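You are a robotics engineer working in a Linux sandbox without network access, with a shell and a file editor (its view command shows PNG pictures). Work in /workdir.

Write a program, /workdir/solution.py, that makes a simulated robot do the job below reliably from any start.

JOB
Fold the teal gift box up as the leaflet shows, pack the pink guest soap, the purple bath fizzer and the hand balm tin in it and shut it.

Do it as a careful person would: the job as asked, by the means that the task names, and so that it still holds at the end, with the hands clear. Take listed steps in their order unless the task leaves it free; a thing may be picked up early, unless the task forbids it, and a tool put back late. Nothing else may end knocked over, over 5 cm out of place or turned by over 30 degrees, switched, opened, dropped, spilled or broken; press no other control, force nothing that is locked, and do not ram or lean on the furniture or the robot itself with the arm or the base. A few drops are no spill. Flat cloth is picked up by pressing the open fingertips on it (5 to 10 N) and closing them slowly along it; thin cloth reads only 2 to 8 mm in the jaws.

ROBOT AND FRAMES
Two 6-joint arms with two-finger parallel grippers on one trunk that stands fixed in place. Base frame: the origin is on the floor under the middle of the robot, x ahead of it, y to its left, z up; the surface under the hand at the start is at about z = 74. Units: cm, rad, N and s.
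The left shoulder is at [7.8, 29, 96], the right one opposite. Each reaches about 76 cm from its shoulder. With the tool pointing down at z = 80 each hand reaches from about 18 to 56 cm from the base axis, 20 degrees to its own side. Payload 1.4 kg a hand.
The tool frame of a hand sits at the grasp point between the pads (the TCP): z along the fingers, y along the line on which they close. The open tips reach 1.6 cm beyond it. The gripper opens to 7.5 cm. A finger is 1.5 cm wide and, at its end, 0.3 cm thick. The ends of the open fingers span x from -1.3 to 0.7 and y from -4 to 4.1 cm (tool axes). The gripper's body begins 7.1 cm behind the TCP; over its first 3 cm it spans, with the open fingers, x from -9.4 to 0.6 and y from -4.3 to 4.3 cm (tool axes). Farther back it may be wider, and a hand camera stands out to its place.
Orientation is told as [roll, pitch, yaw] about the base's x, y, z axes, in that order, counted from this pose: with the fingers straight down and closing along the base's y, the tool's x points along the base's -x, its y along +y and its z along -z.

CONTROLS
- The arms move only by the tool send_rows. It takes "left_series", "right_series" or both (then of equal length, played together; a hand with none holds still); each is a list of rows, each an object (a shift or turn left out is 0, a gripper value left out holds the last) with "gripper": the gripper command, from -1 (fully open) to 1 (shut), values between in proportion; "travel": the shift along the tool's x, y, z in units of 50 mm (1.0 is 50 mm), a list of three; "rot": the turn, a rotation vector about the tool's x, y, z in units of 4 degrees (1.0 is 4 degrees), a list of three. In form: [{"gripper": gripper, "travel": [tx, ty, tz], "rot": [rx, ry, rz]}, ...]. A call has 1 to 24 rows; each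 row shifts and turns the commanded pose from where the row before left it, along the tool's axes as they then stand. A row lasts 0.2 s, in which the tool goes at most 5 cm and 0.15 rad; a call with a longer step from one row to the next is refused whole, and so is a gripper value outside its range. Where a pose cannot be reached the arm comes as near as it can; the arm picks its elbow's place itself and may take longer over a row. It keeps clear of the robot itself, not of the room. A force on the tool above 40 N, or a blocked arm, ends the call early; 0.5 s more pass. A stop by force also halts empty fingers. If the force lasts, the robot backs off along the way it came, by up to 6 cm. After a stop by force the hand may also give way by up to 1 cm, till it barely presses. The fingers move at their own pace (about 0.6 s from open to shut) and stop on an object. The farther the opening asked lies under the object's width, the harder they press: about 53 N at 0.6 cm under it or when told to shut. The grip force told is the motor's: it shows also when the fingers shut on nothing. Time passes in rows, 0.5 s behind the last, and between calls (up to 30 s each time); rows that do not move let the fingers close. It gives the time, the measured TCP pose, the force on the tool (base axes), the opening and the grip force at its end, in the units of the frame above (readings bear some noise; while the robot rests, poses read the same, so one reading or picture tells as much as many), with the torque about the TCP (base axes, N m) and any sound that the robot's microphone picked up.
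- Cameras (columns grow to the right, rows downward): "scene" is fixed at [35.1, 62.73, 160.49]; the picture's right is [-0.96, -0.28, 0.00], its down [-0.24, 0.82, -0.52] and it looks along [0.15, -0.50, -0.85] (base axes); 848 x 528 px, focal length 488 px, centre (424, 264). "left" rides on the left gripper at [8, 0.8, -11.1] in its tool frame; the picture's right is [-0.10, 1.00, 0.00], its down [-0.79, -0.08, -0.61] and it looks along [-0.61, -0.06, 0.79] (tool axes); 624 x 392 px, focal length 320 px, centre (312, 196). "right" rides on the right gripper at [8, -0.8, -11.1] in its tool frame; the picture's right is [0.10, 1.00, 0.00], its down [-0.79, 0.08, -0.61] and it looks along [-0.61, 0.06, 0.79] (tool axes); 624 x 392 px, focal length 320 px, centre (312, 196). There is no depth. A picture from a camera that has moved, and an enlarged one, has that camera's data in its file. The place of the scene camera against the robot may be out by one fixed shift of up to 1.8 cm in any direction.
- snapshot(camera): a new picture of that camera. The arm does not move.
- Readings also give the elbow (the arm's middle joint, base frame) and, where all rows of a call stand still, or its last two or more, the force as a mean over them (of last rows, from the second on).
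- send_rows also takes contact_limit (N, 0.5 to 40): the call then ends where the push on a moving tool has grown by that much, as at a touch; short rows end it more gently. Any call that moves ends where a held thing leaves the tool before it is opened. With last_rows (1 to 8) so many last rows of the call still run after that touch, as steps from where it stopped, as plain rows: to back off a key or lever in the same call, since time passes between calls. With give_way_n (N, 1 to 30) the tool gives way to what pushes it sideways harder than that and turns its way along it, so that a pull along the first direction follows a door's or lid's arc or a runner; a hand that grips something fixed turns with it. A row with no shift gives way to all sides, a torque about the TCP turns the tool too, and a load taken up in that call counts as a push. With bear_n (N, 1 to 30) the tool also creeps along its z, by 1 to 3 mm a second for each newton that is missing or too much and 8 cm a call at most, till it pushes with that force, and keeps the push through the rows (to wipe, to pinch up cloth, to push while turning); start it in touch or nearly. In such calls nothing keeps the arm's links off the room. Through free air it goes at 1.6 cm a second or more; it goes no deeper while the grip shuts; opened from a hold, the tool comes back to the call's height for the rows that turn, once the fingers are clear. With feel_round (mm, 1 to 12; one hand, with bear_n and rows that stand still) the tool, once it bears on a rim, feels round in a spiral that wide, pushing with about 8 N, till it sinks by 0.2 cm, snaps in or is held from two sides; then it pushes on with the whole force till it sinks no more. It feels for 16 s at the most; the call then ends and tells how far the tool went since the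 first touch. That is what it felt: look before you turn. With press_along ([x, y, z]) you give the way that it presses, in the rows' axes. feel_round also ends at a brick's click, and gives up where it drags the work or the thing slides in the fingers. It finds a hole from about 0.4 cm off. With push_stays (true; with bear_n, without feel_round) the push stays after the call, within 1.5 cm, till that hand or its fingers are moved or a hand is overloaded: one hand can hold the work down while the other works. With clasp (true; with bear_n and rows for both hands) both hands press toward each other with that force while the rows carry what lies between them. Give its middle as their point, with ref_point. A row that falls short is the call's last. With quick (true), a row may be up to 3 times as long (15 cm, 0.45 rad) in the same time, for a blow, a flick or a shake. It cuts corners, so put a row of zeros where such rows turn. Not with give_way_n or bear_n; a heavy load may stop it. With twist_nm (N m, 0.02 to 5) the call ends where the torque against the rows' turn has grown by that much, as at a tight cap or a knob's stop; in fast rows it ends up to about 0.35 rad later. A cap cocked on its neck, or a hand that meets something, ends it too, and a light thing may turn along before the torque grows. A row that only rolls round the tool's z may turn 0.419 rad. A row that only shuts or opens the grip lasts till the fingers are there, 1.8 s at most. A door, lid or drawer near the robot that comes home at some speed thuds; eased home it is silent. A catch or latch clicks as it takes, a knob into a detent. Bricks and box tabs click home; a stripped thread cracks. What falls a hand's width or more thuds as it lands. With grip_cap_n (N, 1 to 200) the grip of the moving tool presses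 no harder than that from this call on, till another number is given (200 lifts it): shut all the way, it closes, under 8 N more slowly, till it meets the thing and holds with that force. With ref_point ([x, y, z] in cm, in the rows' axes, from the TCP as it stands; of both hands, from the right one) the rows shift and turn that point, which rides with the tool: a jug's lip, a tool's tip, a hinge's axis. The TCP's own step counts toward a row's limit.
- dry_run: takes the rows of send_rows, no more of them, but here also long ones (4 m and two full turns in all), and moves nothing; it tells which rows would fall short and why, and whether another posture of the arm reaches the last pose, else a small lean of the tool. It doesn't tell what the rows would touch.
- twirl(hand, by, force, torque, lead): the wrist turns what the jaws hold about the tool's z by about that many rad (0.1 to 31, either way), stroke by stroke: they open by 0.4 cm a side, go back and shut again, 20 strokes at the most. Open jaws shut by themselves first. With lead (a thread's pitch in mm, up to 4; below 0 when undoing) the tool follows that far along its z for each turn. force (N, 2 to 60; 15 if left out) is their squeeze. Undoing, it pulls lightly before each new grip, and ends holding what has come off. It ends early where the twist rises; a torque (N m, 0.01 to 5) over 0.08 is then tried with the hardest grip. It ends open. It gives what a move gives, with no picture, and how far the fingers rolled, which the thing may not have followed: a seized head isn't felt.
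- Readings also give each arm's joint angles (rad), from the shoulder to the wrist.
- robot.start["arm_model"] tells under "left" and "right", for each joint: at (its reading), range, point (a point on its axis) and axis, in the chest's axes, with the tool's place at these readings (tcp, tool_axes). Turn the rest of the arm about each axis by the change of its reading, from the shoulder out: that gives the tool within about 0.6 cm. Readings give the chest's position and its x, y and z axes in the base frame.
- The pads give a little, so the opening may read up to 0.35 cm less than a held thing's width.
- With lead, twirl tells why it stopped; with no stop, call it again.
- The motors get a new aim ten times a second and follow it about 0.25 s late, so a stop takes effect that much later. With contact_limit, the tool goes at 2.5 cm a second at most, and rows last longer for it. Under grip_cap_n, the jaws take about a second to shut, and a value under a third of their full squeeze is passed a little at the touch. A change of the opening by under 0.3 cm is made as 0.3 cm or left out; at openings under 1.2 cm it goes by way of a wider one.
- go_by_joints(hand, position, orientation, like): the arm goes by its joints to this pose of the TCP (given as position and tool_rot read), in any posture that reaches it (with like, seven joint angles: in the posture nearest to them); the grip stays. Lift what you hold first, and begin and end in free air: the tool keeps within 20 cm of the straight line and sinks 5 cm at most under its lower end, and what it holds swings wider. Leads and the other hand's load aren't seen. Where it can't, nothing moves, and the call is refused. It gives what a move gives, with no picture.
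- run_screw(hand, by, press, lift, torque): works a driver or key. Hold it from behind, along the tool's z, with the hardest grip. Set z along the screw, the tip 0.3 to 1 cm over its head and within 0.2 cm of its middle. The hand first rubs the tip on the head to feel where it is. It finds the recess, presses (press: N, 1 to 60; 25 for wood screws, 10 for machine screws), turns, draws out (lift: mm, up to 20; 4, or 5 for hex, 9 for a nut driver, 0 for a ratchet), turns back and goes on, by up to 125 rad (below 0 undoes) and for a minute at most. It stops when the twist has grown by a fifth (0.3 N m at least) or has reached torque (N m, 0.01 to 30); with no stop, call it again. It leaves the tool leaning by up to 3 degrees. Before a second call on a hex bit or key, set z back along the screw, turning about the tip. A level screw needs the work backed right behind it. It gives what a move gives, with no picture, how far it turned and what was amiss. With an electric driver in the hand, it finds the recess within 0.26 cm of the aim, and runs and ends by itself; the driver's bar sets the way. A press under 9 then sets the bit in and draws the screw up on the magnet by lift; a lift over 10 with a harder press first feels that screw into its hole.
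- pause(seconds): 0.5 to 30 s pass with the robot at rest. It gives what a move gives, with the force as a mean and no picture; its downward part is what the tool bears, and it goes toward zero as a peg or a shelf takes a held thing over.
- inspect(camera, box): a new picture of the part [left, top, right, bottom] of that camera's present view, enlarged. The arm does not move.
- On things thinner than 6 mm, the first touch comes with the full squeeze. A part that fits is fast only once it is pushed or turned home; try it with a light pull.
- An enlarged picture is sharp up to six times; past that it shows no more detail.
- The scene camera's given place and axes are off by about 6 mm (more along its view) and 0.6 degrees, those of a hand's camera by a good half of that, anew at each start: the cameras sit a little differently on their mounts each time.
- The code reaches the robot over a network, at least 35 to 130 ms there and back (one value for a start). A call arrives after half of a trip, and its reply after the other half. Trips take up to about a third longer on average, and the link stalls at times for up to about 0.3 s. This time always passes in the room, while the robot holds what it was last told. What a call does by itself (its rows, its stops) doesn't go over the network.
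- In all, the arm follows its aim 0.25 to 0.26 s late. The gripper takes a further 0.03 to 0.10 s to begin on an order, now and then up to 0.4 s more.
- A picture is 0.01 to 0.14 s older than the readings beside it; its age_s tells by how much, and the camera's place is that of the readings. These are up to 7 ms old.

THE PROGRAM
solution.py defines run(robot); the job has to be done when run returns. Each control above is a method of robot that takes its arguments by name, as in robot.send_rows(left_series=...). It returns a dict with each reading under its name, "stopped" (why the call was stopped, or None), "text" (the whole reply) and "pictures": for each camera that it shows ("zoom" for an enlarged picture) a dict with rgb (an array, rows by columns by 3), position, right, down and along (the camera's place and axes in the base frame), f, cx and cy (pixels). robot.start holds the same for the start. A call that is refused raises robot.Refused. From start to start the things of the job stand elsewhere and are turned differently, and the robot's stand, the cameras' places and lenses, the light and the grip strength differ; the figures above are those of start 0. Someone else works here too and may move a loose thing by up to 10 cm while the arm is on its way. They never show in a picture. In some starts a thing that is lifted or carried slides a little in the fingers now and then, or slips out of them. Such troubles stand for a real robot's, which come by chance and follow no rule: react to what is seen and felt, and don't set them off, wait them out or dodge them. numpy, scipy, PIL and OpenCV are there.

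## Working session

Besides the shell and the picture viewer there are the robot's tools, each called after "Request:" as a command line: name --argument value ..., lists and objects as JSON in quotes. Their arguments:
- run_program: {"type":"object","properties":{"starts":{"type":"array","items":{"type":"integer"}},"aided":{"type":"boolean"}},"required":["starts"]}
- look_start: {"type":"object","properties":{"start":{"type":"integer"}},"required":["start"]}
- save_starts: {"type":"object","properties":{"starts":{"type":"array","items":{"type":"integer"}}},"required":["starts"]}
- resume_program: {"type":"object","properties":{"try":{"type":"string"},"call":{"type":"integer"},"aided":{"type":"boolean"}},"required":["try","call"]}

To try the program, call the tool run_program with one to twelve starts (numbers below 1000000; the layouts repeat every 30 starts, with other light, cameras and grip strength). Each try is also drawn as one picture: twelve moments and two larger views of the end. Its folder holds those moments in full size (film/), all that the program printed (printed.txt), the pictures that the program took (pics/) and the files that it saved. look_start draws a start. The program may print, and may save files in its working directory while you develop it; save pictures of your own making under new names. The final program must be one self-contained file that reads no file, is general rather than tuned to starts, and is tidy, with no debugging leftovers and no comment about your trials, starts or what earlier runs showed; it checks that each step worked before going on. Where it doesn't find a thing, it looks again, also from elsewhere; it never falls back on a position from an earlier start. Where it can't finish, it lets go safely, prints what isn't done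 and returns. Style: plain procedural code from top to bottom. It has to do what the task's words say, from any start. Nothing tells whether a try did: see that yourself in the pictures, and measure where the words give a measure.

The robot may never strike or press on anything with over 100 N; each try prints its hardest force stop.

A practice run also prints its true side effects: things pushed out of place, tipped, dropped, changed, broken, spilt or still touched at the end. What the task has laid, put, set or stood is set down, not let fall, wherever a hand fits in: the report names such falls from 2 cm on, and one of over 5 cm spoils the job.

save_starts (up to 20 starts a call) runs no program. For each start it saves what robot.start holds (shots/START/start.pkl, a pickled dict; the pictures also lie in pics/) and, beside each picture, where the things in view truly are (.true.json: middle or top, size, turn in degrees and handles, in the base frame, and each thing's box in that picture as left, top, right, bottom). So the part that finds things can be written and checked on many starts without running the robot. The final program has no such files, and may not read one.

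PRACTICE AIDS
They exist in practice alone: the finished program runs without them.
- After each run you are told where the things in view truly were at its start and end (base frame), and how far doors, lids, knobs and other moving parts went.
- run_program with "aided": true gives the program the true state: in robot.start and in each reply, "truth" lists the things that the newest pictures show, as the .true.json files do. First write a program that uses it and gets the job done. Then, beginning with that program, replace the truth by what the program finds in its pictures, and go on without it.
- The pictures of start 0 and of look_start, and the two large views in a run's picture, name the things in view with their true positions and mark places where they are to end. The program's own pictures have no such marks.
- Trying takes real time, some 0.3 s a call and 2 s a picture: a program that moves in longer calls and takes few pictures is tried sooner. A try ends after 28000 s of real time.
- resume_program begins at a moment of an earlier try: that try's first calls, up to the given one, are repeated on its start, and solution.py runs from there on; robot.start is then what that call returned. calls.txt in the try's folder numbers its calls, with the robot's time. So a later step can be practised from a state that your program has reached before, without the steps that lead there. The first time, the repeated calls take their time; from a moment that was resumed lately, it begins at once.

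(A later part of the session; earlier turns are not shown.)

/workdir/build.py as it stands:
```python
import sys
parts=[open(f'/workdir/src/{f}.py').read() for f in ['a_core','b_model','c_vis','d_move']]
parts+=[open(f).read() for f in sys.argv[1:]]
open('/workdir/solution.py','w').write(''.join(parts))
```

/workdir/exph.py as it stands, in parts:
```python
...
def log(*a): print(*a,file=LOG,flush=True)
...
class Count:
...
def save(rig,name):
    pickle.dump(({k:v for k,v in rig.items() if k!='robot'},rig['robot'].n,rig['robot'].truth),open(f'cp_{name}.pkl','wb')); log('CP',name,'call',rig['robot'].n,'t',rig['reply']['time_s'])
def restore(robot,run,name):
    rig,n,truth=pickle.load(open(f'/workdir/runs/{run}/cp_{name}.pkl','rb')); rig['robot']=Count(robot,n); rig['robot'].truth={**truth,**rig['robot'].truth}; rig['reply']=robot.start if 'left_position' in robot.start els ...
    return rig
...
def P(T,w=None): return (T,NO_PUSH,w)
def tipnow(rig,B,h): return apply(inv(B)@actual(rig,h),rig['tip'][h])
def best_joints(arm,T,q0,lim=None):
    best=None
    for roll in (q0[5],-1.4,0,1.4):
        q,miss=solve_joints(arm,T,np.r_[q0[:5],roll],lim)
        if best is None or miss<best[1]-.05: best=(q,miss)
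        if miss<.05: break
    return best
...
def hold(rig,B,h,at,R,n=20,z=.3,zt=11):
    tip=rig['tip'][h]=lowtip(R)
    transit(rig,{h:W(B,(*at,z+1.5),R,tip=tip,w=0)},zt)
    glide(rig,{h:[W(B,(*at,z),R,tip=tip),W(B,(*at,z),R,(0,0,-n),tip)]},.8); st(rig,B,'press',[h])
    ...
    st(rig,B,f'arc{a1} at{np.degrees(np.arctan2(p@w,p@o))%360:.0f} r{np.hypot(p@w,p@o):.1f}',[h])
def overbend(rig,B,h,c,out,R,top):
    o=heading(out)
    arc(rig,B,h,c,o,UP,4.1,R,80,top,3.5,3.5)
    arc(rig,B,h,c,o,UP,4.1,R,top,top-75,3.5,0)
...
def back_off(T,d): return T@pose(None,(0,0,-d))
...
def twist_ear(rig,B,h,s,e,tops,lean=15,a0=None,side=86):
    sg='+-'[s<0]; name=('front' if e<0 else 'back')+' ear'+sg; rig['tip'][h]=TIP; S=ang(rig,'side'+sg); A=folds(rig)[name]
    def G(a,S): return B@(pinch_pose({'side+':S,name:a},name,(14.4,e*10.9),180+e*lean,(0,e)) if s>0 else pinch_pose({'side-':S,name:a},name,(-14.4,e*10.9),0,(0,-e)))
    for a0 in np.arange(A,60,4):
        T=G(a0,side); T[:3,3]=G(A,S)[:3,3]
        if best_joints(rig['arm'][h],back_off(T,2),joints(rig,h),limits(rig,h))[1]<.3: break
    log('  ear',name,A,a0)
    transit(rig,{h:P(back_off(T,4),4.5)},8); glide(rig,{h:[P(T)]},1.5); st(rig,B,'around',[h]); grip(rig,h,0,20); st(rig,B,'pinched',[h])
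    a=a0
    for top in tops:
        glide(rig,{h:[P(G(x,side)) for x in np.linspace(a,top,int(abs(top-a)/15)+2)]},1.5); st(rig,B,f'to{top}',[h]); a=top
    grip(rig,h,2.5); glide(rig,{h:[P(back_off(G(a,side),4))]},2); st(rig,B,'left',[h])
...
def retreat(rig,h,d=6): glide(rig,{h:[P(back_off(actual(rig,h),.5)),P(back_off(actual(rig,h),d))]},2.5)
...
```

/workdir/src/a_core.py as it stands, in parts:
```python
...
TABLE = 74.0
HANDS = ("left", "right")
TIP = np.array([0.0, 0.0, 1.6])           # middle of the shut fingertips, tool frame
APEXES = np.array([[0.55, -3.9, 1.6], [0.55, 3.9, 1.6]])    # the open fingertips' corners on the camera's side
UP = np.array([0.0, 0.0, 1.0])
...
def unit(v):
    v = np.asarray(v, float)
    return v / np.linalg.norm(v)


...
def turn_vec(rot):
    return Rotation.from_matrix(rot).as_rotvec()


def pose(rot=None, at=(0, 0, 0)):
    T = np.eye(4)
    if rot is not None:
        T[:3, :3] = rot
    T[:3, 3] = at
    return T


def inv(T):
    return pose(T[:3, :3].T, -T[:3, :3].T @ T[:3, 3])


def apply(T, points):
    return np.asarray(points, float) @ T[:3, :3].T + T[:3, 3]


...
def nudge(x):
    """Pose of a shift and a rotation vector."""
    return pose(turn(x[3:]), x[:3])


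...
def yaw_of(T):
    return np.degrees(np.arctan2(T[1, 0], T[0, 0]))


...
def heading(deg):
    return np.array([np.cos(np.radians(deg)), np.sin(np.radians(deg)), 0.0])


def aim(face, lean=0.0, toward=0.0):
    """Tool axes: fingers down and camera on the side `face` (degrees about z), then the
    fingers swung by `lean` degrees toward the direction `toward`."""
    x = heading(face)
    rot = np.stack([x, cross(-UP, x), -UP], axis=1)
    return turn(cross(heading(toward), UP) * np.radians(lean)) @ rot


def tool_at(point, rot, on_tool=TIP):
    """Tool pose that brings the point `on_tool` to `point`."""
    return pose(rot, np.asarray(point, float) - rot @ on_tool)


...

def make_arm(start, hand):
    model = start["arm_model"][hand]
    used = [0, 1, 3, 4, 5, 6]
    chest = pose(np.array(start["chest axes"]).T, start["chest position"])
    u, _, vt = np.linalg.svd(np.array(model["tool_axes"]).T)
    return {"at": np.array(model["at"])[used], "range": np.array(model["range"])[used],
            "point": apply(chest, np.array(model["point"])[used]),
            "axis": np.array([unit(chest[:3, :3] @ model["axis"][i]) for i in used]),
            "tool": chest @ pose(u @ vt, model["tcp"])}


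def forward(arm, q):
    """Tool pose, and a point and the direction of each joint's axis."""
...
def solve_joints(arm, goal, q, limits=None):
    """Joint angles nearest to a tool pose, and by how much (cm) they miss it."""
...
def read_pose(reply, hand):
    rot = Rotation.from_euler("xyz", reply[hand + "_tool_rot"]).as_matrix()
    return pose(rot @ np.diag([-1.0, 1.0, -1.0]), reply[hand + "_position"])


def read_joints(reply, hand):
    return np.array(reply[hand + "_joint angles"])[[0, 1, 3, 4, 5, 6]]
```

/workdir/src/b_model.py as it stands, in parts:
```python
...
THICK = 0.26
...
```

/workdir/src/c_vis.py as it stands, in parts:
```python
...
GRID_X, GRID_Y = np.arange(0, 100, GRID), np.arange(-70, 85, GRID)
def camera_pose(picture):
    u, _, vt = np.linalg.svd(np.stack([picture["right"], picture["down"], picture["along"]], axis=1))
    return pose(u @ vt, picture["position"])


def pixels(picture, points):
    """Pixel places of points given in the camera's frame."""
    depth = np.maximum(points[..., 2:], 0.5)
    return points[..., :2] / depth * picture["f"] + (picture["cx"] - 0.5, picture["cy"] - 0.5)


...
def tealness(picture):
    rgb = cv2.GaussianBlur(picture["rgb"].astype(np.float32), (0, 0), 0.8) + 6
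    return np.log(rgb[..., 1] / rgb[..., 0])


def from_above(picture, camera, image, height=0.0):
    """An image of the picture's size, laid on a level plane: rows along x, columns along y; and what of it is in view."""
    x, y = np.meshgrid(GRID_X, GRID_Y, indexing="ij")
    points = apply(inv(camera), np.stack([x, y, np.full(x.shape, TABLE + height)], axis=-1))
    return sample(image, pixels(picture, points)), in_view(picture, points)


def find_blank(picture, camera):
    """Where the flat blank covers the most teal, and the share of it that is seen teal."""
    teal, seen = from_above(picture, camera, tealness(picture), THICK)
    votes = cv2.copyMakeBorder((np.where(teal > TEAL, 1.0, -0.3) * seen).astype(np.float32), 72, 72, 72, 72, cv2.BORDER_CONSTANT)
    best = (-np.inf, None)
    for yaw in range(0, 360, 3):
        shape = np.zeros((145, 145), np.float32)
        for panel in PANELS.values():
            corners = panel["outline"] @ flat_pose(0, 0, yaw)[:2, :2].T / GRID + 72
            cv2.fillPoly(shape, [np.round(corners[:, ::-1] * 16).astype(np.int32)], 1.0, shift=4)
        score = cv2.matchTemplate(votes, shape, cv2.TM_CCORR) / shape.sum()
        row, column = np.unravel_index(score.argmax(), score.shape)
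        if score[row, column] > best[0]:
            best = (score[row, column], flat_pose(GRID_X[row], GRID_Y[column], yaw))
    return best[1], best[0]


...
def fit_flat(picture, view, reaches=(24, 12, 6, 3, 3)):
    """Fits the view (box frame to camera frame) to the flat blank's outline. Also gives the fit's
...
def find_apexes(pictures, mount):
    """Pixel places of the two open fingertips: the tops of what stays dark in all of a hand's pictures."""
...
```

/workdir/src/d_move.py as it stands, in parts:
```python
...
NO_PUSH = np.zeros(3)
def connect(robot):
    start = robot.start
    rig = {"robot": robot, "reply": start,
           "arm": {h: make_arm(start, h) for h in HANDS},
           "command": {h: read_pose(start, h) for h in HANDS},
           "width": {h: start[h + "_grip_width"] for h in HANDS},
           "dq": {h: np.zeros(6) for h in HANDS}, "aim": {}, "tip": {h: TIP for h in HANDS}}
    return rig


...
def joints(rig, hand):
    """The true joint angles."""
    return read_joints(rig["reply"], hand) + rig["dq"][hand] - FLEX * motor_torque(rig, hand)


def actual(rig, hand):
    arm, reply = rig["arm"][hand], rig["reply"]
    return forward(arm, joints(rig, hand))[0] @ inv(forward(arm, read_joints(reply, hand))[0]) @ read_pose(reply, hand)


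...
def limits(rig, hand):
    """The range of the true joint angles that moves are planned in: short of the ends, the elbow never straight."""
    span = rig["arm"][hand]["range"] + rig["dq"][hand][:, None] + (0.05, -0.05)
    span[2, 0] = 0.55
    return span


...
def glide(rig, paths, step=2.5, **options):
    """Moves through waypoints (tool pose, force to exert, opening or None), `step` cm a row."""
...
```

```bash
cd /workdir && python3 - <<'EOF'
s=open('src/c_vis.py').read()
s=s.replace('''def find_blank(picture, camera):
    """Where the flat blank covers the most teal, and the share of it that is seen teal."""
    teal, seen = from_above(picture, camera, tealness(picture), THICK)
''','''def colour_cast(picture, camera):
    """How much greener than usual a camera shows the blank, which has to be in view."""
    teal, seen = from_above(picture, camera, tealness(picture))
    seen &= (np.abs(GRID_X - 46) < 24)[:, None] & (np.abs(GRID_Y - 22) < 38)
    return np.percentile(teal[seen], 92) - 0.62


def find_blank(picture, camera):
    """Where the flat blank covers the most teal, and the share of it that is seen teal."""
    teal, seen = from_above(picture, camera, tealness(picture), THICK)
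''')
s=s.replace('return np.log(rgb[..., 1] / rgb[..., 0])','return np.log(rgb[..., 1] / rgb[..., 0]) - picture.get("cast", 0)')
open('src/c_vis.py','w').write(s)
EOF
cat > src/e_cal.py <<'EOF'


# ---------------------------------------------------------------- calibration

SPREAD = np.r_[np.radians([0.8, 0.8, 1.0, 2.0, 2.0, 4.0]), [0.4] * 3, np.radians([0.4] * 3)]    # joints, camera mount
ARM_NOISE = np.r_[[0.1] * 3, np.radians([0.3] * 3)]


def take(rig, camera):
    """A new picture, with the camera's true pose as far as it is known."""
    rig["reply"] = rig["robot"].snapshot(camera=camera)
    picture = dict(rig["reply"]["pictures"][camera], cast=rig["cast"].get(camera, 0))
    picture["pose"] = camera_pose(picture) @ nudge(rig["mount"][camera])
    if camera in HANDS:
        picture["pose"] = actual(rig, camera) @ inv(read_pose(rig["reply"], camera)) @ picture["pose"]
    return picture


def least_squares(residuals, x, rounds=3):
    for _ in range(rounds):
        now = residuals(x)
        J = np.array([(residuals(x + 1e-4 * e) - now) / 1e-4 for e in np.eye(len(x))]).T
        x = x - np.linalg.lstsq(J, now, rcond=None)[0]
    return x


def view_error(rig, sight, offsets, box):
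    """How far a measured view of the box is from the one that follows from the arm's joints, in units of its noise."""
    tool = forward(rig["arm"][sight["hand"]], sight["joints"] + offsets[:6])[0]
    d = sight["view"] @ inv(box) @ tool @ sight["mount"] @ nudge(offsets[6:])
    return sight["weight"] @ np.r_[d[:3, 3], turn_vec(d[:3, :3])]


def calibrate(rig, sights, box, apexes):
    """Finds the offsets of both arms' joints and cameras together with the blank's pose; gives that and the worst misfit."""
    def unpack(x):
        return box @ nudge(np.r_[x[:2], 0, 0, 0, x[2]]), {"left": x[3:15], "right": x[15:]}

    def residuals(x):
        B, offsets = unpack(x)
        parts = [x[:3] / (2.0, 2.0, 0.05), x[3:] / np.tile(SPREAD, 2)]
        parts += [view_error(rig, sight, offsets[sight["hand"]], B) for sight in sights]
        for hand, (picture, mount, places) in apexes.items():
            parts.append((pixels(picture, apply(inv(mount @ nudge(offsets[hand][6:])), APEXES)) - places).ravel() / 1.5)
        return np.concatenate(parts)

    x = np.concatenate([np.zeros(3)] + [np.r_[rig["dq"][h], rig["mount"][h]] for h in HANDS])
    B, offsets = unpack(least_squares(residuals, x, 2))
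    for hand in HANDS:
        rig["dq"][hand], rig["mount"][hand] = offsets[hand][:6], offsets[hand][6:]
    return B, [np.linalg.norm(view_error(rig, sight, offsets[sight["hand"]], B)) for sight in sights]


def sight_flat(rig, hand, box, rough):
    """Takes a picture of the flat blank and measures the camera's pose against it; None if that fails."""
    picture = take(rig, hand)
    if hand not in rig["cast"]:
        picture["cast"] = rig["cast"][hand] = colour_cast(picture, picture["pose"])
    view = inv(picture["pose"]) @ box
    guesses = np.random.default_rng(0).normal(size=(12 if rough else 3, 6)) * (1, 1, 1, 0.04, 0.04, 0.06)
    fits = [fit_flat(picture, nudge(x * (k > 0)) @ view, (40, 24, 12, 6, 3, 3)) for k, x in enumerate(guesses)]
    view, information, agreeing = max(fits, key=lambda fit: fit[2])
    log("  sight", hand, agreeing, [f[2] for f in fits])
    if agreeing < 60:
        return None
    arm, reply = rig["arm"][hand], rig["reply"]
    noise = 9 * np.linalg.inv(information) + np.diag(ARM_NOISE ** 2)
    return {"hand": hand, "picture": picture, "view": view, "joints": joints(rig, hand) - rig["dq"][hand],
            "mount": inv(forward(arm, read_joints(reply, hand))[0]) @ camera_pose(picture),
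            "weight": np.linalg.cholesky(np.linalg.inv(noise)).T}


def within_reach(rig, hand, T):
    """The pose, drawn toward the shoulder until the arm reaches it with ease."""
    T = T.copy()
    for _ in range(12):
        q, miss = best_joints(rig, hand, T)
        if miss < 0.1 and q[2] > 0.8:
            break
        T[:2, 3] += 2 * unit((24, 24 * SIDE[hand]) - T[:2, 3])
    return T


def survey(rig, box):
    """Looks at the flat blank with both hands from several sides and calibrates on it. Gives its pose, or None."""
    sights, apexes = [], {}
    for hand in HANDS:
        park(rig, other(hand))
        s, pictures = SIDE[hand], []
        for face, lean, toward, height in ((0, 0, 0, 18), (60, 15, 0, 12), (0, 25, 180, 14), (-75, 0, 0, 12), (-85, 20, 90, 9), (-30, 20, -90, 10)):
            face = 180 + s * face
            at = box[:3, 3] + 5 * heading(face) + UP * height
            at[:2] = np.clip(at[:2], (32, -15), (44, 38))
            transit(rig, {hand: (within_reach(rig, hand, tool_at(at, aim(face, lean, s * toward))), NO_PUSH, 7.5)})
            sight = sight_flat(rig, hand, box, rough=len(pictures) < 3)
            if sight:
                sights.append(sight)
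                pictures.append(sight["picture"])
                box, misfits = calibrate(rig, sights, box, apexes)
        if len(pictures) < 4:
            return None
        mount = inv(read_pose(rig["robot"].start, hand)) @ camera_pose(rig["robot"].start["pictures"][hand])
        places = find_apexes(pictures, mount)
        if places is not None:
            apexes[hand] = (pictures[0], mount, places)
    box, misfits = calibrate(rig, sights, box, apexes)
    log("  misfits", np.array(misfits), {h: a[2].ravel() for h, a in apexes.items()})
    for h in HANDS: log("  ", h, np.degrees(rig["dq"][h]), rig["mount"][h][:3], np.degrees(rig["mount"][h][3:]), rig["cast"][h])
    return box if max(misfits) < 8 else None
EOF
python3 - <<'EOF'
s=open('/workdir/src/d_move.py').read()
s=s.replace('''"dq": {h: np.zeros(6) for h in HANDS}, "aim": {}, "tip": {h: TIP for h in HANDS}}''','''"dq": {h: np.zeros(6) for h in HANDS}, "aim": {}, "tip": {h: TIP for h in HANDS},
           "mount": {camera: np.zeros(6) for camera in HANDS + ("scene",)}, "cast": {}}''')
s+='''

def best_joints(rig, hand, T, q=None):
    """Joint angles for a pose, with the wrist rolled whichever way reaches it, and their miss."""
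    q = joints(rig, hand) if q is None else q
    best = None
    for roll in (q[5], -1.4, 0, 1.4):
        found = solve_joints(rig["arm"][hand], T, np.r_[q[:5], roll], limits(rig, hand))
        if best is None or found[1] < best[1] - 0.05:
            best = found
        if found[1] < 0.05:
            break
    return best


def transit(rig, goals, height=11):
    """Goes up to `height` above the table, over to each goal by the joints, and down to it."""
    paths = {}
    for hand, (T, _, width) in goals.items():
        arm, now = rig["arm"][hand], actual(rig, hand)
        first, last = (pose(P[:3, :3], (*P[:2, 3], max(P[2, 3], TABLE + height + TIP[2]))) for P in (now, T))
        qa = solve_joints(arm, first, joints(rig, hand), limits(rig, hand))[0]
        qb = best_joints(rig, hand, last, qa)[0]
        paths[hand] = [(now, NO_PUSH, None), (forward(arm, qa)[0], NO_PUSH, None)]
        paths[hand] += [(forward(arm, qa + t * (qb - qa))[0], NO_PUSH, width) for t in (0.25, 0.5, 0.75, 1)] + [(T, NO_PUSH, None)] * 2
    return glide(rig, paths, 3.5)


def park(rig, hand):
    s = SIDE[hand]
    T = tool_at((28, 36 * s, 94), aim(180 - 20 * s))
    if np.linalg.norm(actual(rig, hand)[:3, 3] - T[:3, 3]) > 3:
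        transit(rig, {hand: (T, NO_PUSH, None)})
'''
open('/workdir/src/d_move.py','w').write(s)
s=open('/workdir/src/a_core.py').read()
s=s.replace('HANDS = ("left", "right")\n','HANDS = ("left", "right")\nSIDE = {"left": 1, "right": -1}\n')
s=s.replace('def make_arm(','def other(hand):\n    return HANDS[hand == "left"]\n\n\ndef make_arm(')
open('/workdir/src/a_core.py','w').write(s)
import re
s=open('/workdir/exph.py').read()
# drop the old versions now in src
def drop(name,s):
    return re.sub(r'^def '+name+r'\(.*?(?=^\S)','',s+'\nX',flags=re.S|re.M)[:-2]
for n in ('best_joints','transit','park','lift','overbend','ear'): s=drop(n,s)
s=s.replace("best_joints(rig['arm'][h],back_off(T,2),joints(rig,h),limits(rig,h))","best_joints(rig,h,back_off(T,2))")
s=s.replace("rig['robot']=Count(robot,n);","rig.setdefault('mount',{c:np.zeros(6) for c in HANDS+('scene',)}); rig.setdefault('cast',{}); rig['robot']=Count(robot,n);")
open('/workdir/exph.py','w').write(s+'\n')
s=open('/workdir/build.py').read().replace("'d_move']","'d_move','e_cal']"); open('/workdir/build.py','w').write(s)
EOF
cat > exp.py <<'EOF'

def begin(robot):
    rig=connect(Count(robot)); p=rig['scene']=dict(robot.start['pictures']['scene']); C=camera_pose(p)
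    p['cast']=rig['cast']['scene']=colour_cast(p,C); B,sc=find_blank(p,C); log('scene',B[:2,3],yaw_of(B),sc,p['cast'])
    B=survey(rig,B); b=rig['robot'].truth['teal gift box']
    log('box',B[:2,3],yaw_of(B),'true',b['centre'],b['yaw'],'t',rig['reply']['time_s'])
    return rig,B
def run(robot):
    rig,B=begin(robot); save(rig,'cal'); pickle.dump(B,open('B.pkl','wb'))
    park(rig,'right')
    # touch test on the floor panel
    for h,R in (('left',aim(90,35,270)),('right',aim(270,30,90))):
        at=apply(inv(B),within_reach(rig,h,B@tool_at((0,0,0),R))@np.r_[TIP,1]if 0 else apply(within_reach(rig,h,B@tool_at((0,0,0),R)),TIP))[:2]
        hold(rig,B,h,at,R,5); retreat(rig,h); park(rig,h)
EOF
python3 build.py exph.py exp.py && python3 -c "import solution" && rm -f log.txt; cat > lg.sh <<'EOF'
#!/bin/bash
n=$(ls -d /workdir/runs/* | tail -1 | xargs basename | cut -d_ -f1); n=${1:-$n}
for d in /workdir/runs/${n}_*; do echo "== $d"; sed -E 's/ +/ /g; s/\[ /[/g; s/ \]/]/g' $d/log.txt; grep -A12 Traceback $d/printed.txt | tail -8; done
EOF
```

```text
(no output)
```

Request:
run_program --starts '[18,48,4,6]' --aided true

```text
start 18: the program crashed; ended at 5 s after 3 calls; force stops 0; side effects: none; picture: runs/038_start18/film.png
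truly, at the start (base frame, cm): teal gift box middle [41.6, 11.6, 74.1], turned 17.0 degrees; pink guest soap middle [29.4, -14.4, 75.2], turned -113.0 degrees; teal gift box inside top [41.5, 11.8, 74.3], turned 17.0 degrees; purple bath fizzer middle [48.6, -14.2, 75.1], turned 37.0 degrees; hand balm tin middle [52.4, -26.2, 75.0], turned 71.0 degrees; teal gift box left side middle [29.8, 8.0, 74.1], turned to 0.0 degrees (shut 90.0, open 0.0); teal gift box left front ear middle [32.9, -2.3, 74.1], turned to -0.0 degrees (shut 90.0, open 0.0); teal gift box left back ear middle [26.7, 18.3, 74.1], turned to 0.0 degrees (shut 90.0, open 0.0); teal gift box front wall middle [44.7, 1.2, 74.1], turned to -0.0 degrees (shut 90.0, open 0.0); teal gift box back wall middle [38.4, 22.0, 74.1], turned to -0.0 degrees (shut 90.0, open 0.0); teal gift box wall top middle [45.6, -1.6, 74.1], turned to -0.0 degrees (shut 90.0, open 0.0); teal gift box left lid wing middle [24.5, 28.9, 74.1], turned to 0.0 degrees (shut 90.0, open 0.0); teal gift box inner wall middle [46.4, -4.4, 74.1], turned to -0.0 degrees (shut 90.0, open 0.0); teal gift box lid middle [35.4, 31.8, 74.1], turned to 0.0 degrees (shut 90.0, open 0.0); teal gift box right side middle [53.3, 15.2, 74.1], turned to 0.0 degrees (shut 90.0, open 0.0); teal gift box right front ear middle [56.5, 4.9, 74.1], turned to -0.0 degrees (shut 90.0, open 0.0)
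truly, at the end (base frame, cm): teal gift box middle [41.6, 11.6, 74.1], turned 17.0 degrees; pink guest soap middle [29.4, -14.4, 75.2], turned -113.0 degrees; teal gift box inside top [41.5, 11.8, 74.3], turned 17.0 degrees; purple bath fizzer middle [48.6, -14.2, 75.1], turned 37.0 degrees; hand balm tin middle [52.4, -26.2, 75.0], turned 71.0 degrees; teal gift box back wall middle [38.4, 22.0, 74.1], turned to -0.0 degrees (shut 90.0, open 0.0); teal gift box left side middle [29.8, 8.0, 74.1], turned to 0.0 degrees (shut 90.0, open 0.0); teal gift box left back ear middle [26.7, 18.3, 74.1], turned to 0.0 degrees (shut 90.0, open 0.0); teal gift box front wall middle [44.7, 1.2, 74.1], turned to -0.0 degrees (shut 90.0, open 0.0); teal gift box left front ear middle [32.9, -2.3, 74.1], turned to -0.0 degrees (shut 90.0, open 0.0); teal gift box right side middle [53.3, 15.2, 74.1], turned to 0.0 degrees (shut 90.0, open 0.0); teal gift box lid middle [35.4, 31.8, 74.1], turned to 0.0 degrees (shut 90.0, open 0.0); teal gift box right back ear middle [50.2, 25.5, 74.1], turned to 0.0 degrees (shut 90.0, open 0.0); teal gift box wall top middle [45.6, -1.6, 74.1], turned to -0.0 degrees (shut 90.0, open 0.0); teal gift box left lid wing middle [24.5, 28.9, 74.1], turned to 0.0 degrees (shut 90.0, open 0.0); teal gift box inner wall middle [46.4, -4.4, 74.1], turned to -0.0 degrees (shut 90.0, open 0.0)
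truly, parts that move: teal gift box left side turns from 90 (shut) to 0 (open) degrees: 0 at the start, 0 to 0 on the way, 0 at the end; teal gift box left front ear turns from 90 (shut) to 0 (open) degrees: -0 at the start, -0 to -0 on the way, -0 at the end; teal gift box left back ear turns from 90 (shut) to 0 (open) degrees: 0 at the start, 0 to 0 on the way, 0 at the end; teal gift box front wall turns from 90 (shut) to 0 (open) degrees: -0 at the start, -0 to -0 on the way, -0 at the end; teal gift box back wall turns from 90 (shut) to 0 (open) degrees: -0 at the start, -0 to -0 on the way, -0 at the end; teal gift box wall top turns from 90 (shut) to 0 (open) degrees: -0 at the start, -0 to -0 on the way, -0 at the end; teal gift box left lid wing turns from 90 (shut) to 0 (open) degrees: 0 at the start, 0 to 0 on the way, 0 at the end; teal gift box inner wall turns from 90 (shut) to 0 (open) degrees: -0 at the start, -0 to -0 on the way, -0 at the end
Traceback (most recent call last):
  File "solution.py", line 787, in run
    rig,B=begin(robot); save(rig,'cal'); pickle.dump(B,open('B.pkl','wb'))
          ~~~~~^^^^^^^
  File "solution.py", line 783, in begin
    B=survey(rig,B); b=rig['robot'].truth['teal gift box']
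  File "solution.py", line 605, in survey
    sight = sight_flat(rig, hand, box, rough=len(pictures) < 3)
  File "solution.py", line 566, in sight_flat
    picture = take(rig, hand)
  File "solution.py", line 525, in take
    picture["pose"] = actual(rig, camera) @ inv(read_pose(rig["reply"], camera)) @ picture["pose"]
                      ~~~~~~^^^^^^^^^^^^^
  File "solution.py", line 399, in actual
    return forward(arm, joints(rig, hand))[0] @ inv(forward(arm, read_joints(reply, hand))[0]) @ read_pose(reply, hand)
                        ~~~~~~^^^^^^^^^^^
  File "solution.py", line 394, in joints
    return read_joints(rig["reply"], hand) + rig["dq"][hand] - FLEX * motor_torque(rig, hand)
           ~~~~~~~~~~~^^^^^^^^^^^^^^^^^^^^
  File "solution.py", line 150, in read_joints
    return np.array(reply[hand + "_joint angles"])[[0, 1, 3, 4, 5, 6]]
                    ~~~~~^^^^^^^^^^^^^^^^^^^^^^^^
KeyError: 'left_joint angles'

start 48: the program crashed; ended at 5 s after 3 calls; force stops 0; side effects: none; picture: runs/038_start48/film.png
truly, at the start (base frame, cm): teal gift box middle [41.6, 11.6, 74.1], turned 17.0 degrees; pink guest soap middle [29.4, -14.4, 75.2], turned -113.0 degrees; teal gift box inside top [41.5, 11.8, 74.3], turned 17.0 degrees; purple bath fizzer middle [48.6, -14.2, 75.1], turned 37.0 degrees; hand balm tin middle [52.4, -26.2, 75.0], turned 71.0 degrees; teal gift box left side middle [29.8, 8.0, 74.1], turned to 0.0 degrees (shut 90.0, open 0.0); teal gift box left back ear middle [26.7, 18.3, 74.1], turned to 0.0 degrees (shut 90.0, open 0.0); teal gift box left front ear middle [32.9, -2.3, 74.1], turned to -0.0 degrees (shut 90.0, open 0.0); teal gift box back wall middle [38.4, 22.0, 74.1], turned to -0.0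 degrees (shut 90.0, open 0.0); teal gift box front wall middle [44.7, 1.2, 74.1], turned to -0.0 degrees (shut 90.0, open 0.0); teal gift box left lid wing middle [24.5, 28.9, 74.1], turned to 0.0 degrees (shut 90.0, open 0.0); teal gift box wall top middle [45.6, -1.6, 74.1], turned to -0.0 degrees (shut 90.0, open 0.0); teal gift box inner wall middle [46.4, -4.4, 74.1], turned to -0.0 degrees (shut 90.0, open 0.0); teal gift box lid middle [35.4, 31.8, 74.1], turned to 0.0 degrees (shut 90.0, open 0.0); teal gift box right side middle [53.3, 15.2, 74.1], turned to 0.0 degrees (shut 90.0, open 0.0); teal gift box right back ear middle [50.2, 25.5, 74.1], turned to 0.0 degrees (shut 90.0, open 0.0)
truly, at the end (base frame, cm): teal gift box middle [41.6, 11.6, 74.1], turned 17.0 degrees; pink guest soap middle [29.4, -14.4, 75.2], turned -113.0 degrees; teal gift box inside top [41.5, 11.8, 74.3], turned 17.0 degrees; purple bath fizzer middle [48.6, -14.2, 75.1], turned 37.0 degrees; hand balm tin middle [52.4, -26.2, 75.0], turned 71.0 degrees; teal gift box left side middle [29.8, 8.0, 74.1], turned to 0.0 degrees (shut 90.0, open 0.0); teal gift box left back ear middle [26.7, 18.3, 74.1], turned to 0.0 degrees (shut 90.0, open 0.0); teal gift box back wall middle [38.4, 22.0, 74.1], turned to -0.0 degrees (shut 90.0, open 0.0); teal gift box left front ear middle [32.9, -2.3, 74.1], turned to -0.0 degrees (shut 90.0, open 0.0); teal gift box front wall middle [44.7, 1.2, 74.1], turned to -0.0 degrees (shut 90.0, open 0.0); teal gift box left lid wing middle [24.5, 28.9, 74.1], turned to 0.0 degrees (shut 90.0, open 0.0); teal gift box lid middle [35.4, 31.8, 74.1], turned to 0.0 degrees (shut 90.0, open 0.0); teal gift box right side middle [53.3, 15.2, 74.1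], turned to 0.0 degrees (shut 90.0, open 0.0); teal gift box wall top middle [45.6, -1.6, 74.1], turned to -0.0 degrees (shut 90.0, open 0.0); teal gift box right back ear middle [50.2, 25.5, 74.1], turned to 0.0 degrees (shut 90.0, open 0.0); teal gift box inner wall middle [46.4, -4.4, 74.1], turned to -0.0 degrees (shut 90.0, open 0.0)
truly, parts that move: teal gift box left side turns from 90 (shut) to 0 (open) degrees: 0 at the start, 0 to 0 on the way, 0 at the end; teal gift box left back ear turns from 90 (shut) to 0 (open) degrees: 0 at the start, 0 to 0 on the way, 0 at the end; teal gift box left front ear turns from 90 (shut) to 0 (open) degrees: -0 at the start, -0 to -0 on the way, -0 at the end; teal gift box back wall turns from 90 (shut) to 0 (open) degrees: -0 at the start, -0 to -0 on the way, -0 at the end; teal gift box front wall turns from 90 (shut) to 0 (open) degrees: -0 at the start, -0 to -0 on the way, -0 at the end; teal gift box left lid wing turns from 90 (shut) to 0 (open) degrees: 0 at the start, 0 to 0 on the way, 0 at the end; teal gift box wall top turns from 90 (shut) to 0 (open) degrees: -0 at the start, -0 to -0 on the way, -0 at the end; teal gift box inner wall turns from 90 (shut) to 0 (open) degrees: -0 at the start, -0 to -0 on the way, -0 at the end
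Traceback (most recent call last):
  File "solution.py", line 787, in run
    rig,B=begin(robot); save(rig,'cal'); pickle.dump(B,open('B.pkl','wb'))
          ~~~~~^^^^^^^
  File "solution.py", line 783, in begin
    B=survey(rig,B); b=rig['robot'].truth['teal gift box']
  File "solution.py", line 605, in survey
    sight = sight_flat(rig, hand, box, rough=len(pictures) < 3)
  File "solution.py", line 566, in sight_flat
    picture = take(rig, hand)
  File "solution.py", line 525, in take
    picture["pose"] = actual(rig, camera) @ inv(read_pose(rig["reply"], camera)) @ picture["pose"]
                      ~~~~~~^^^^^^^^^^^^^
  File "solution.py", line 399, in actual
    return forward(arm, joints(rig, hand))[0] @ inv(forward(arm, read_joints(reply, hand))[0]) @ read_pose(reply, hand)
                        ~~~~~~^^^^^^^^^^^
  File "solution.py", line 394, in joints
    return read_joints(rig["reply"], hand) + rig["dq"][hand] - FLEX * motor_torque(rig, hand)
           ~~~~~~~~~~~^^^^^^^^^^^^^^^^^^^^
  File "solution.py", line 150, in read_joints
    return np.array(reply[hand + "_joint angles"])[[0, 1, 3, 4, 5, 6]]
                    ~~~~~^^^^^^^^^^^^^^^^^^^^^^^^
KeyError: 'left_joint angles'

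start 4: the program crashed; ended at 6 s after 3 calls; force stops 0; side effects: none; picture: runs/038_start4/film.png
truly, at the start (base frame, cm): teal gift box middle [44.8, 10.0, 74.1], turned 21.0 degrees; pink guest soap middle [28.5, -8.1, 75.2], turned 30.0 degrees; teal gift box inside top [44.8, 10.1, 74.3], turned 21.0 degrees; purple bath fizzer middle [62.3, -15.3, 75.1], turned -79.0 degrees; hand balm tin middle [44.8, -24.2, 75.0], turned 58.0 degrees; teal gift box left back ear middle [29.5, 15.6, 74.1], turned to 0.0 degrees (shut 90.0, open 0.0); teal gift box left side middle [33.3, 5.6, 74.1], turned to 0.0 degrees (shut 90.0, open 0.0); teal gift box back wall middle [41.0, 20.1, 74.1], turned to -0.0 degrees (shut 90.0, open 0.0); teal gift box left lid wing middle [26.7, 26.0, 74.1], turned to 0.0 degrees (shut 90.0, open 0.0); teal gift box left front ear middle [37.2, -4.5, 74.1], turned to -0.0 degrees (shut 90.0, open 0.0); teal gift box lid middle [37.3, 29.7, 74.1], turned to 0.0 degrees (shut 90.0, open 0.0); teal gift box front wall middle [48.7, -0.1, 74.1], turned to -0.0 degrees (shut 90.0, open 0.0); teal gift box wall top middle [49.7, -2.9, 74.1], turned to -0.0 degrees (shut 90.0, open 0.0); teal gift box right back ear middle [52.5, 24.4, 74.1], turned to 0.0 degrees (shut 90.0, open 0.0); teal gift box right side middle [56.3, 14.4, 74.1], turned to 0.0 degrees (shut 90.0, open 0.0); teal gift box inner wall middle [50.8, -5.7, 74.1], turned to -0.0 degrees (shut 90.0, open 0.0)
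truly, at the end (base frame, cm): teal gift box middle [44.8, 10.0, 74.1], turned 21.0 degrees; pink guest soap middle [28.5, -8.1, 75.2], turned 30.0 degrees; teal gift box inside top [44.8, 10.1, 74.3], turned 21.0 degrees; purple bath fizzer middle [62.3, -15.3, 75.1], turned -79.0 degrees; hand balm tin middle [44.8, -24.2, 75.0], turned 58.0 degrees; teal gift box left side middle [33.3, 5.6, 74.1], turned to 0.0 degrees (shut 90.0, open 0.0); teal gift box back wall middle [41.0, 20.1, 74.1], turned to -0.0 degrees (shut 90.0, open 0.0); teal gift box left back ear middle [29.5, 15.6, 74.1], turned to 0.0 degrees (shut 90.0, open 0.0); teal gift box front wall middle [48.7, -0.1, 74.1], turned to -0.0 degrees (shut 90.0, open 0.0); teal gift box left front ear middle [37.2, -4.5, 74.1], turned to -0.0 degrees (shut 90.0, open 0.0); teal gift box wall top middle [49.7, -2.9, 74.1], turned to -0.0 degrees (shut 90.0, open 0.0); teal gift box right side middle [56.3, 14.4, 74.1], turned to 0.0 degrees (shut 90.0, open 0.0); teal gift box lid middle [37.3, 29.7, 74.1], turned to 0.0 degrees (shut 90.0, open 0.0); teal gift box left lid wing middle [26.7, 26.0, 74.1], turned to 0.0 degrees (shut 90.0, open 0.0); teal gift box right back ear middle [52.5, 24.4, 74.1], turned to 0.0 degrees (shut 90.0, open 0.0); teal gift box inner wall middle [50.8, -5.7, 74.1], turned to -0.0 degrees (shut 90.0, open 0.0)
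truly, parts that move: teal gift box left back ear turns from 90 (shut) to 0 (open) degrees: 0 at the start, 0 to 0 on the way, 0 at the end; teal gift box left side turns from 90 (shut) to 0 (open) degrees: 0 at the start, 0 to 0 on the way, 0 at the end; teal gift box back wall turns from 90 (shut) to 0 (open) degrees: -0 at the start, -0 to -0 on the way, -0 at the end; teal gift box left lid wing turns from 90 (shut) to 0 (open) degrees: 0 at the start, 0 to 0 on the way, 0 at the end; teal gift box left front ear turns from 90 (shut) to 0 (open) degrees: -0 at the start, -0 to -0 on the way, -0 at the end; teal gift box lid turns from 90 (shut) to 0 (open) degrees: 0 at the start, 0 to 0 on the way, 0 at the end; teal gift box front wall turns from 90 (shut) to 0 (open) degrees: -0 at the start, -0 to -0 on the way, -0 at the end; teal gift box wall top turns from 90 (shut) to 0 (open) degrees: -0 at the start, -0 to -0 on the way, -0 at the end
Traceback (most recent call last):
  File "solution.py", line 787, in run
    rig,B=begin(robot); save(rig,'cal'); pickle.dump(B,open('B.pkl','wb'))
          ~~~~~^^^^^^^
  File "solution.py", line 783, in begin
    B=survey(rig,B); b=rig['robot'].truth['teal gift box']
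  File "solution.py", line 605, in survey
    sight = sight_flat(rig, hand, box, rough=len(pictures) < 3)
  File "solution.py", line 566, in sight_flat
    picture = take(rig, hand)
  File "solution.py", line 525, in take
    picture["pose"] = actual(rig, camera) @ inv(read_pose(rig["reply"], camera)) @ picture["pose"]
                      ~~~~~~^^^^^^^^^^^^^
  File "solution.py", line 399, in actual
    return forward(arm, joints(rig, hand))[0] @ inv(forward(arm, read_joints(reply, hand))[0]) @ read_pose(reply, hand)
                        ~~~~~~^^^^^^^^^^^
  File "solution.py", line 394, in joints
    return read_joints(rig["reply"], hand) + rig["dq"][hand] - FLEX * motor_torque(rig, hand)
           ~~~~~~~~~~~^^^^^^^^^^^^^^^^^^^^
  File "solution.py", line 150, in read_joints
    return np.array(reply[hand + "_joint angles"])[[0, 1, 3, 4, 5, 6]]
                    ~~~~~^^^^^^^^^^^^^^^^^^^^^^^^
KeyError: 'left_joint angles'

start 6: the program crashed; ended at 5 s after 3 calls; force stops 0; side effects: none; picture: runs/038_start6/film.png
truly, at the start (base frame, cm): teal gift box middle [41.8, 10.7, 74.1], turned 22.0 degrees; pink guest soap middle [35.2, -20.5, 75.2], turned 167.0 degrees; teal gift box inside top [41.7, 10.8, 74.3], turned 22.0 degrees; purple bath fizzer middle [34.1, -35.7, 75.1], turned 1.0 degrees; hand balm tin middle [60.3, -18.3, 75.0], turned -156.0 degrees; teal gift box left side middle [30.4, 6.0, 74.1], turned to 0.0 degrees (shut 90.0, open 0.0); teal gift box left back ear middle [26.3, 15.9, 74.1], turned to 0.0 degrees (shut 90.0, open 0.0); teal gift box left front ear middle [34.5, -4.0, 74.1], turned to -0.0 degrees (shut 90.0, open 0.0); teal gift box back wall middle [37.7, 20.7, 74.1], turned to -0.0 degrees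 (shut 90.0, open 0.0); teal gift box front wall middle [45.9, 0.7, 74.1], turned to -0.0 degrees (shut 90.0, open 0.0); teal gift box wall top middle [47.1, -2.1, 74.1], turned to -0.0 degrees (shut 90.0, open 0.0); teal gift box inner wall middle [48.2, -4.8, 74.1], turned to -0.0 degrees (shut 90.0, open 0.0); teal gift box left lid wing middle [23.2, 26.2, 74.1], turned to 0.0 degrees (shut 90.0, open 0.0); teal gift box right side middle [53.2, 15.4, 74.1], turned to 0.0 degrees (shut 90.0, open 0.0); teal gift box lid middle [33.7, 30.2, 74.1], turned to 0.0 degrees (shut 90.0, open 0.0); teal gift box right back ear middle [49.0, 25.3, 74.1], turned to 0.0 degrees (shut 90.0, open 0.0)
truly, at the end (base frame, cm): teal gift box middle [41.8, 10.7, 74.1], turned 22.0 degrees; pink guest soap middle [35.2, -20.5, 75.2], turned 167.0 degrees; teal gift box inside top [41.7, 10.8, 74.3], turned 22.0 degrees; purple bath fizzer middle [34.1, -35.7, 75.1], turned 1.0 degrees; hand balm tin middle [60.3, -18.3, 75.0], turned -156.0 degrees; teal gift box left side middle [30.4, 6.0, 74.1], turned to 0.0 degrees (shut 90.0, open 0.0); teal gift box back wall middle [37.7, 20.7, 74.1], turned to -0.0 degrees (shut 90.0, open 0.0); teal gift box left back ear middle [26.3, 15.9, 74.1], turned to 0.0 degrees (shut 90.0, open 0.0); teal gift box front wall middle [45.9, 0.7, 74.1], turned to -0.0 degrees (shut 90.0, open 0.0); teal gift box left front ear middle [34.5, -4.0, 74.1], turned to -0.0 degrees (shut 90.0, open 0.0); teal gift box wall top middle [47.1, -2.1, 74.1], turned to -0.0 degrees (shut 90.0, open 0.0); teal gift box right side middle [53.2, 15.4, 74.1], turned to 0.0 degrees (shut 90.0, open 0.0); teal gift box inner wall middle [48.2, -4.8, 74.1], turned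 to -0.0 degrees (shut 90.0, open 0.0); teal gift box right back ear middle [49.0, 25.3, 74.1], turned to 0.0 degrees (shut 90.0, open 0.0); teal gift box lid middle [33.7, 30.2, 74.1], turned to 0.0 degrees (shut 90.0, open 0.0); teal gift box right front ear middle [57.3, 5.4, 74.1], turned to -0.0 degrees (shut 90.0, open 0.0)
truly, parts that move: teal gift box left side turns from 90 (shut) to 0 (open) degrees: 0 at the start, 0 to 0 on the way, 0 at the end; teal gift box left back ear turns from 90 (shut) to 0 (open) degrees: 0 at the start, 0 to 0 on the way, 0 at the end; teal gift box left front ear turns from 90 (shut) to 0 (open) degrees: -0 at the start, -0 to -0 on the way, -0 at the end; teal gift box back wall turns from 90 (shut) to 0 (open) degrees: -0 at the start, -0 to -0 on the way, -0 at the end; teal gift box front wall turns from 90 (shut) to 0 (open) degrees: -0 at the start, -0 to -0 on the way, -0 at the end; teal gift box wall top turns from 90 (shut) to 0 (open) degrees: -0 at the start, -0 to -0 on the way, -0 at the end; teal gift box inner wall turns from 90 (shut) to 0 (open) degrees: -0 at the start, -0 to -0 on the way, -0 at the end; teal gift box left lid wing turns from 90 (shut) to 0 (open) degrees: 0 at the start, 0 to 0 on the way, 0 at the end
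Traceback (most recent call last):
  File "solution.py", line 787, in run
    rig,B=begin(robot); save(rig,'cal'); pickle.dump(B,open('B.pkl','wb'))
          ~~~~~^^^^^^^
  File "solution.py", line 783, in begin
    B=survey(rig,B); b=rig['robot'].truth['teal gift box']
  File "solution.py", line 605, in survey
    sight = sight_flat(rig, hand, box, rough=len(pictures) < 3)
  File "solution.py", line 566, in sight_flat
    picture = take(rig, hand)
  File "solution.py", line 525, in take
    picture["pose"] = actual(rig, camera) @ inv(read_pose(rig["reply"], camera)) @ picture["pose"]
                      ~~~~~~^^^^^^^^^^^^^
  File "solution.py", line 399, in actual
    return forward(arm, joints(rig, hand))[0] @ inv(forward(arm, read_joints(reply, hand))[0]) @ read_pose(reply, hand)
                        ~~~~~~^^^^^^^^^^^
  File "solution.py", line 394, in joints
    return read_joints(rig["reply"], hand) + rig["dq"][hand] - FLEX * motor_torque(rig, hand)
           ~~~~~~~~~~~^^^^^^^^^^^^^^^^^^^^
  File "solution.py", line 150, in read_joints
    return np.array(reply[hand + "_joint angles"])[[0, 1, 3, 4, 5, 6]]
                    ~~~~~^^^^^^^^^^^^^^^^^^^^^^^^
KeyError: 'left_joint angles'
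```

```bash
cd /workdir; ./lg.sh
```

```text
== /workdir/runs/038_start18
scene [41. 13.5] 18.0 0.74797565 0.0617193
  File "solution.py", line 787, in run
    rig,B=begin(robot); save(rig,'cal'); pickle.dump(B,open('B.pkl','wb'))
          ~~~~~^^^^^^^
  File "solution.py", line 783, in begin
    B=survey(rig,B); b=rig['robot'].truth['teal gift box']
  File "solution.py", line 605, in survey
    sight = sight_flat(rig, hand, box, rough=len(pictures) < 3)
  File "solution.py", line 566, in sight_flat
== /workdir/runs/038_start4
scene [43.5 11.5] 21.0 0.88981485 0.05831051
  File "solution.py", line 787, in run
    rig,B=begin(robot); save(rig,'cal'); pickle.dump(B,open('B.pkl','wb'))
          ~~~~~^^^^^^^
  File "solution.py", line 783, in begin
    B=survey(rig,B); b=rig['robot'].truth['teal gift box']
  File "solution.py", line 605, in survey
    sight = sight_flat(rig, hand, box, rough=len(pictures) < 3)
  File "solution.py", line 566, in sight_flat
== /workdir/runs/038_start48
scene [39. 13.5] 18.0 0.8627429 0.047112286
  File "solution.py", line 787, in run
    rig,B=begin(robot); save(rig,'cal'); pickle.dump(B,open('B.pkl','wb'))
          ~~~~~^^^^^^^
  File "solution.py", line 783, in begin
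    B=survey(rig,B); b=rig['robot'].truth['teal gift box']
  File "solution.py", line 605, in survey
    sight = sight_flat(rig, hand, box, rough=len(pictures) < 3)
  File "solution.py", line 566, in sight_flat
== /workdir/runs/038_start6
scene [42. 10.] 24.000000000000004 0.92916656 0.03267443
  File "solution.py", line 787, in run
    rig,B=begin(robot); save(rig,'cal'); pickle.dump(B,open('B.pkl','wb'))
          ~~~~~^^^^^^^
  File "solution.py", line 783, in begin
    B=survey(rig,B); b=rig['robot'].truth['teal gift box']
  File "solution.py", line 605, in survey
    sight = sight_flat(rig, hand, box, rough=len(pictures) < 3)
  File "solution.py", line 566, in sight_flat
```

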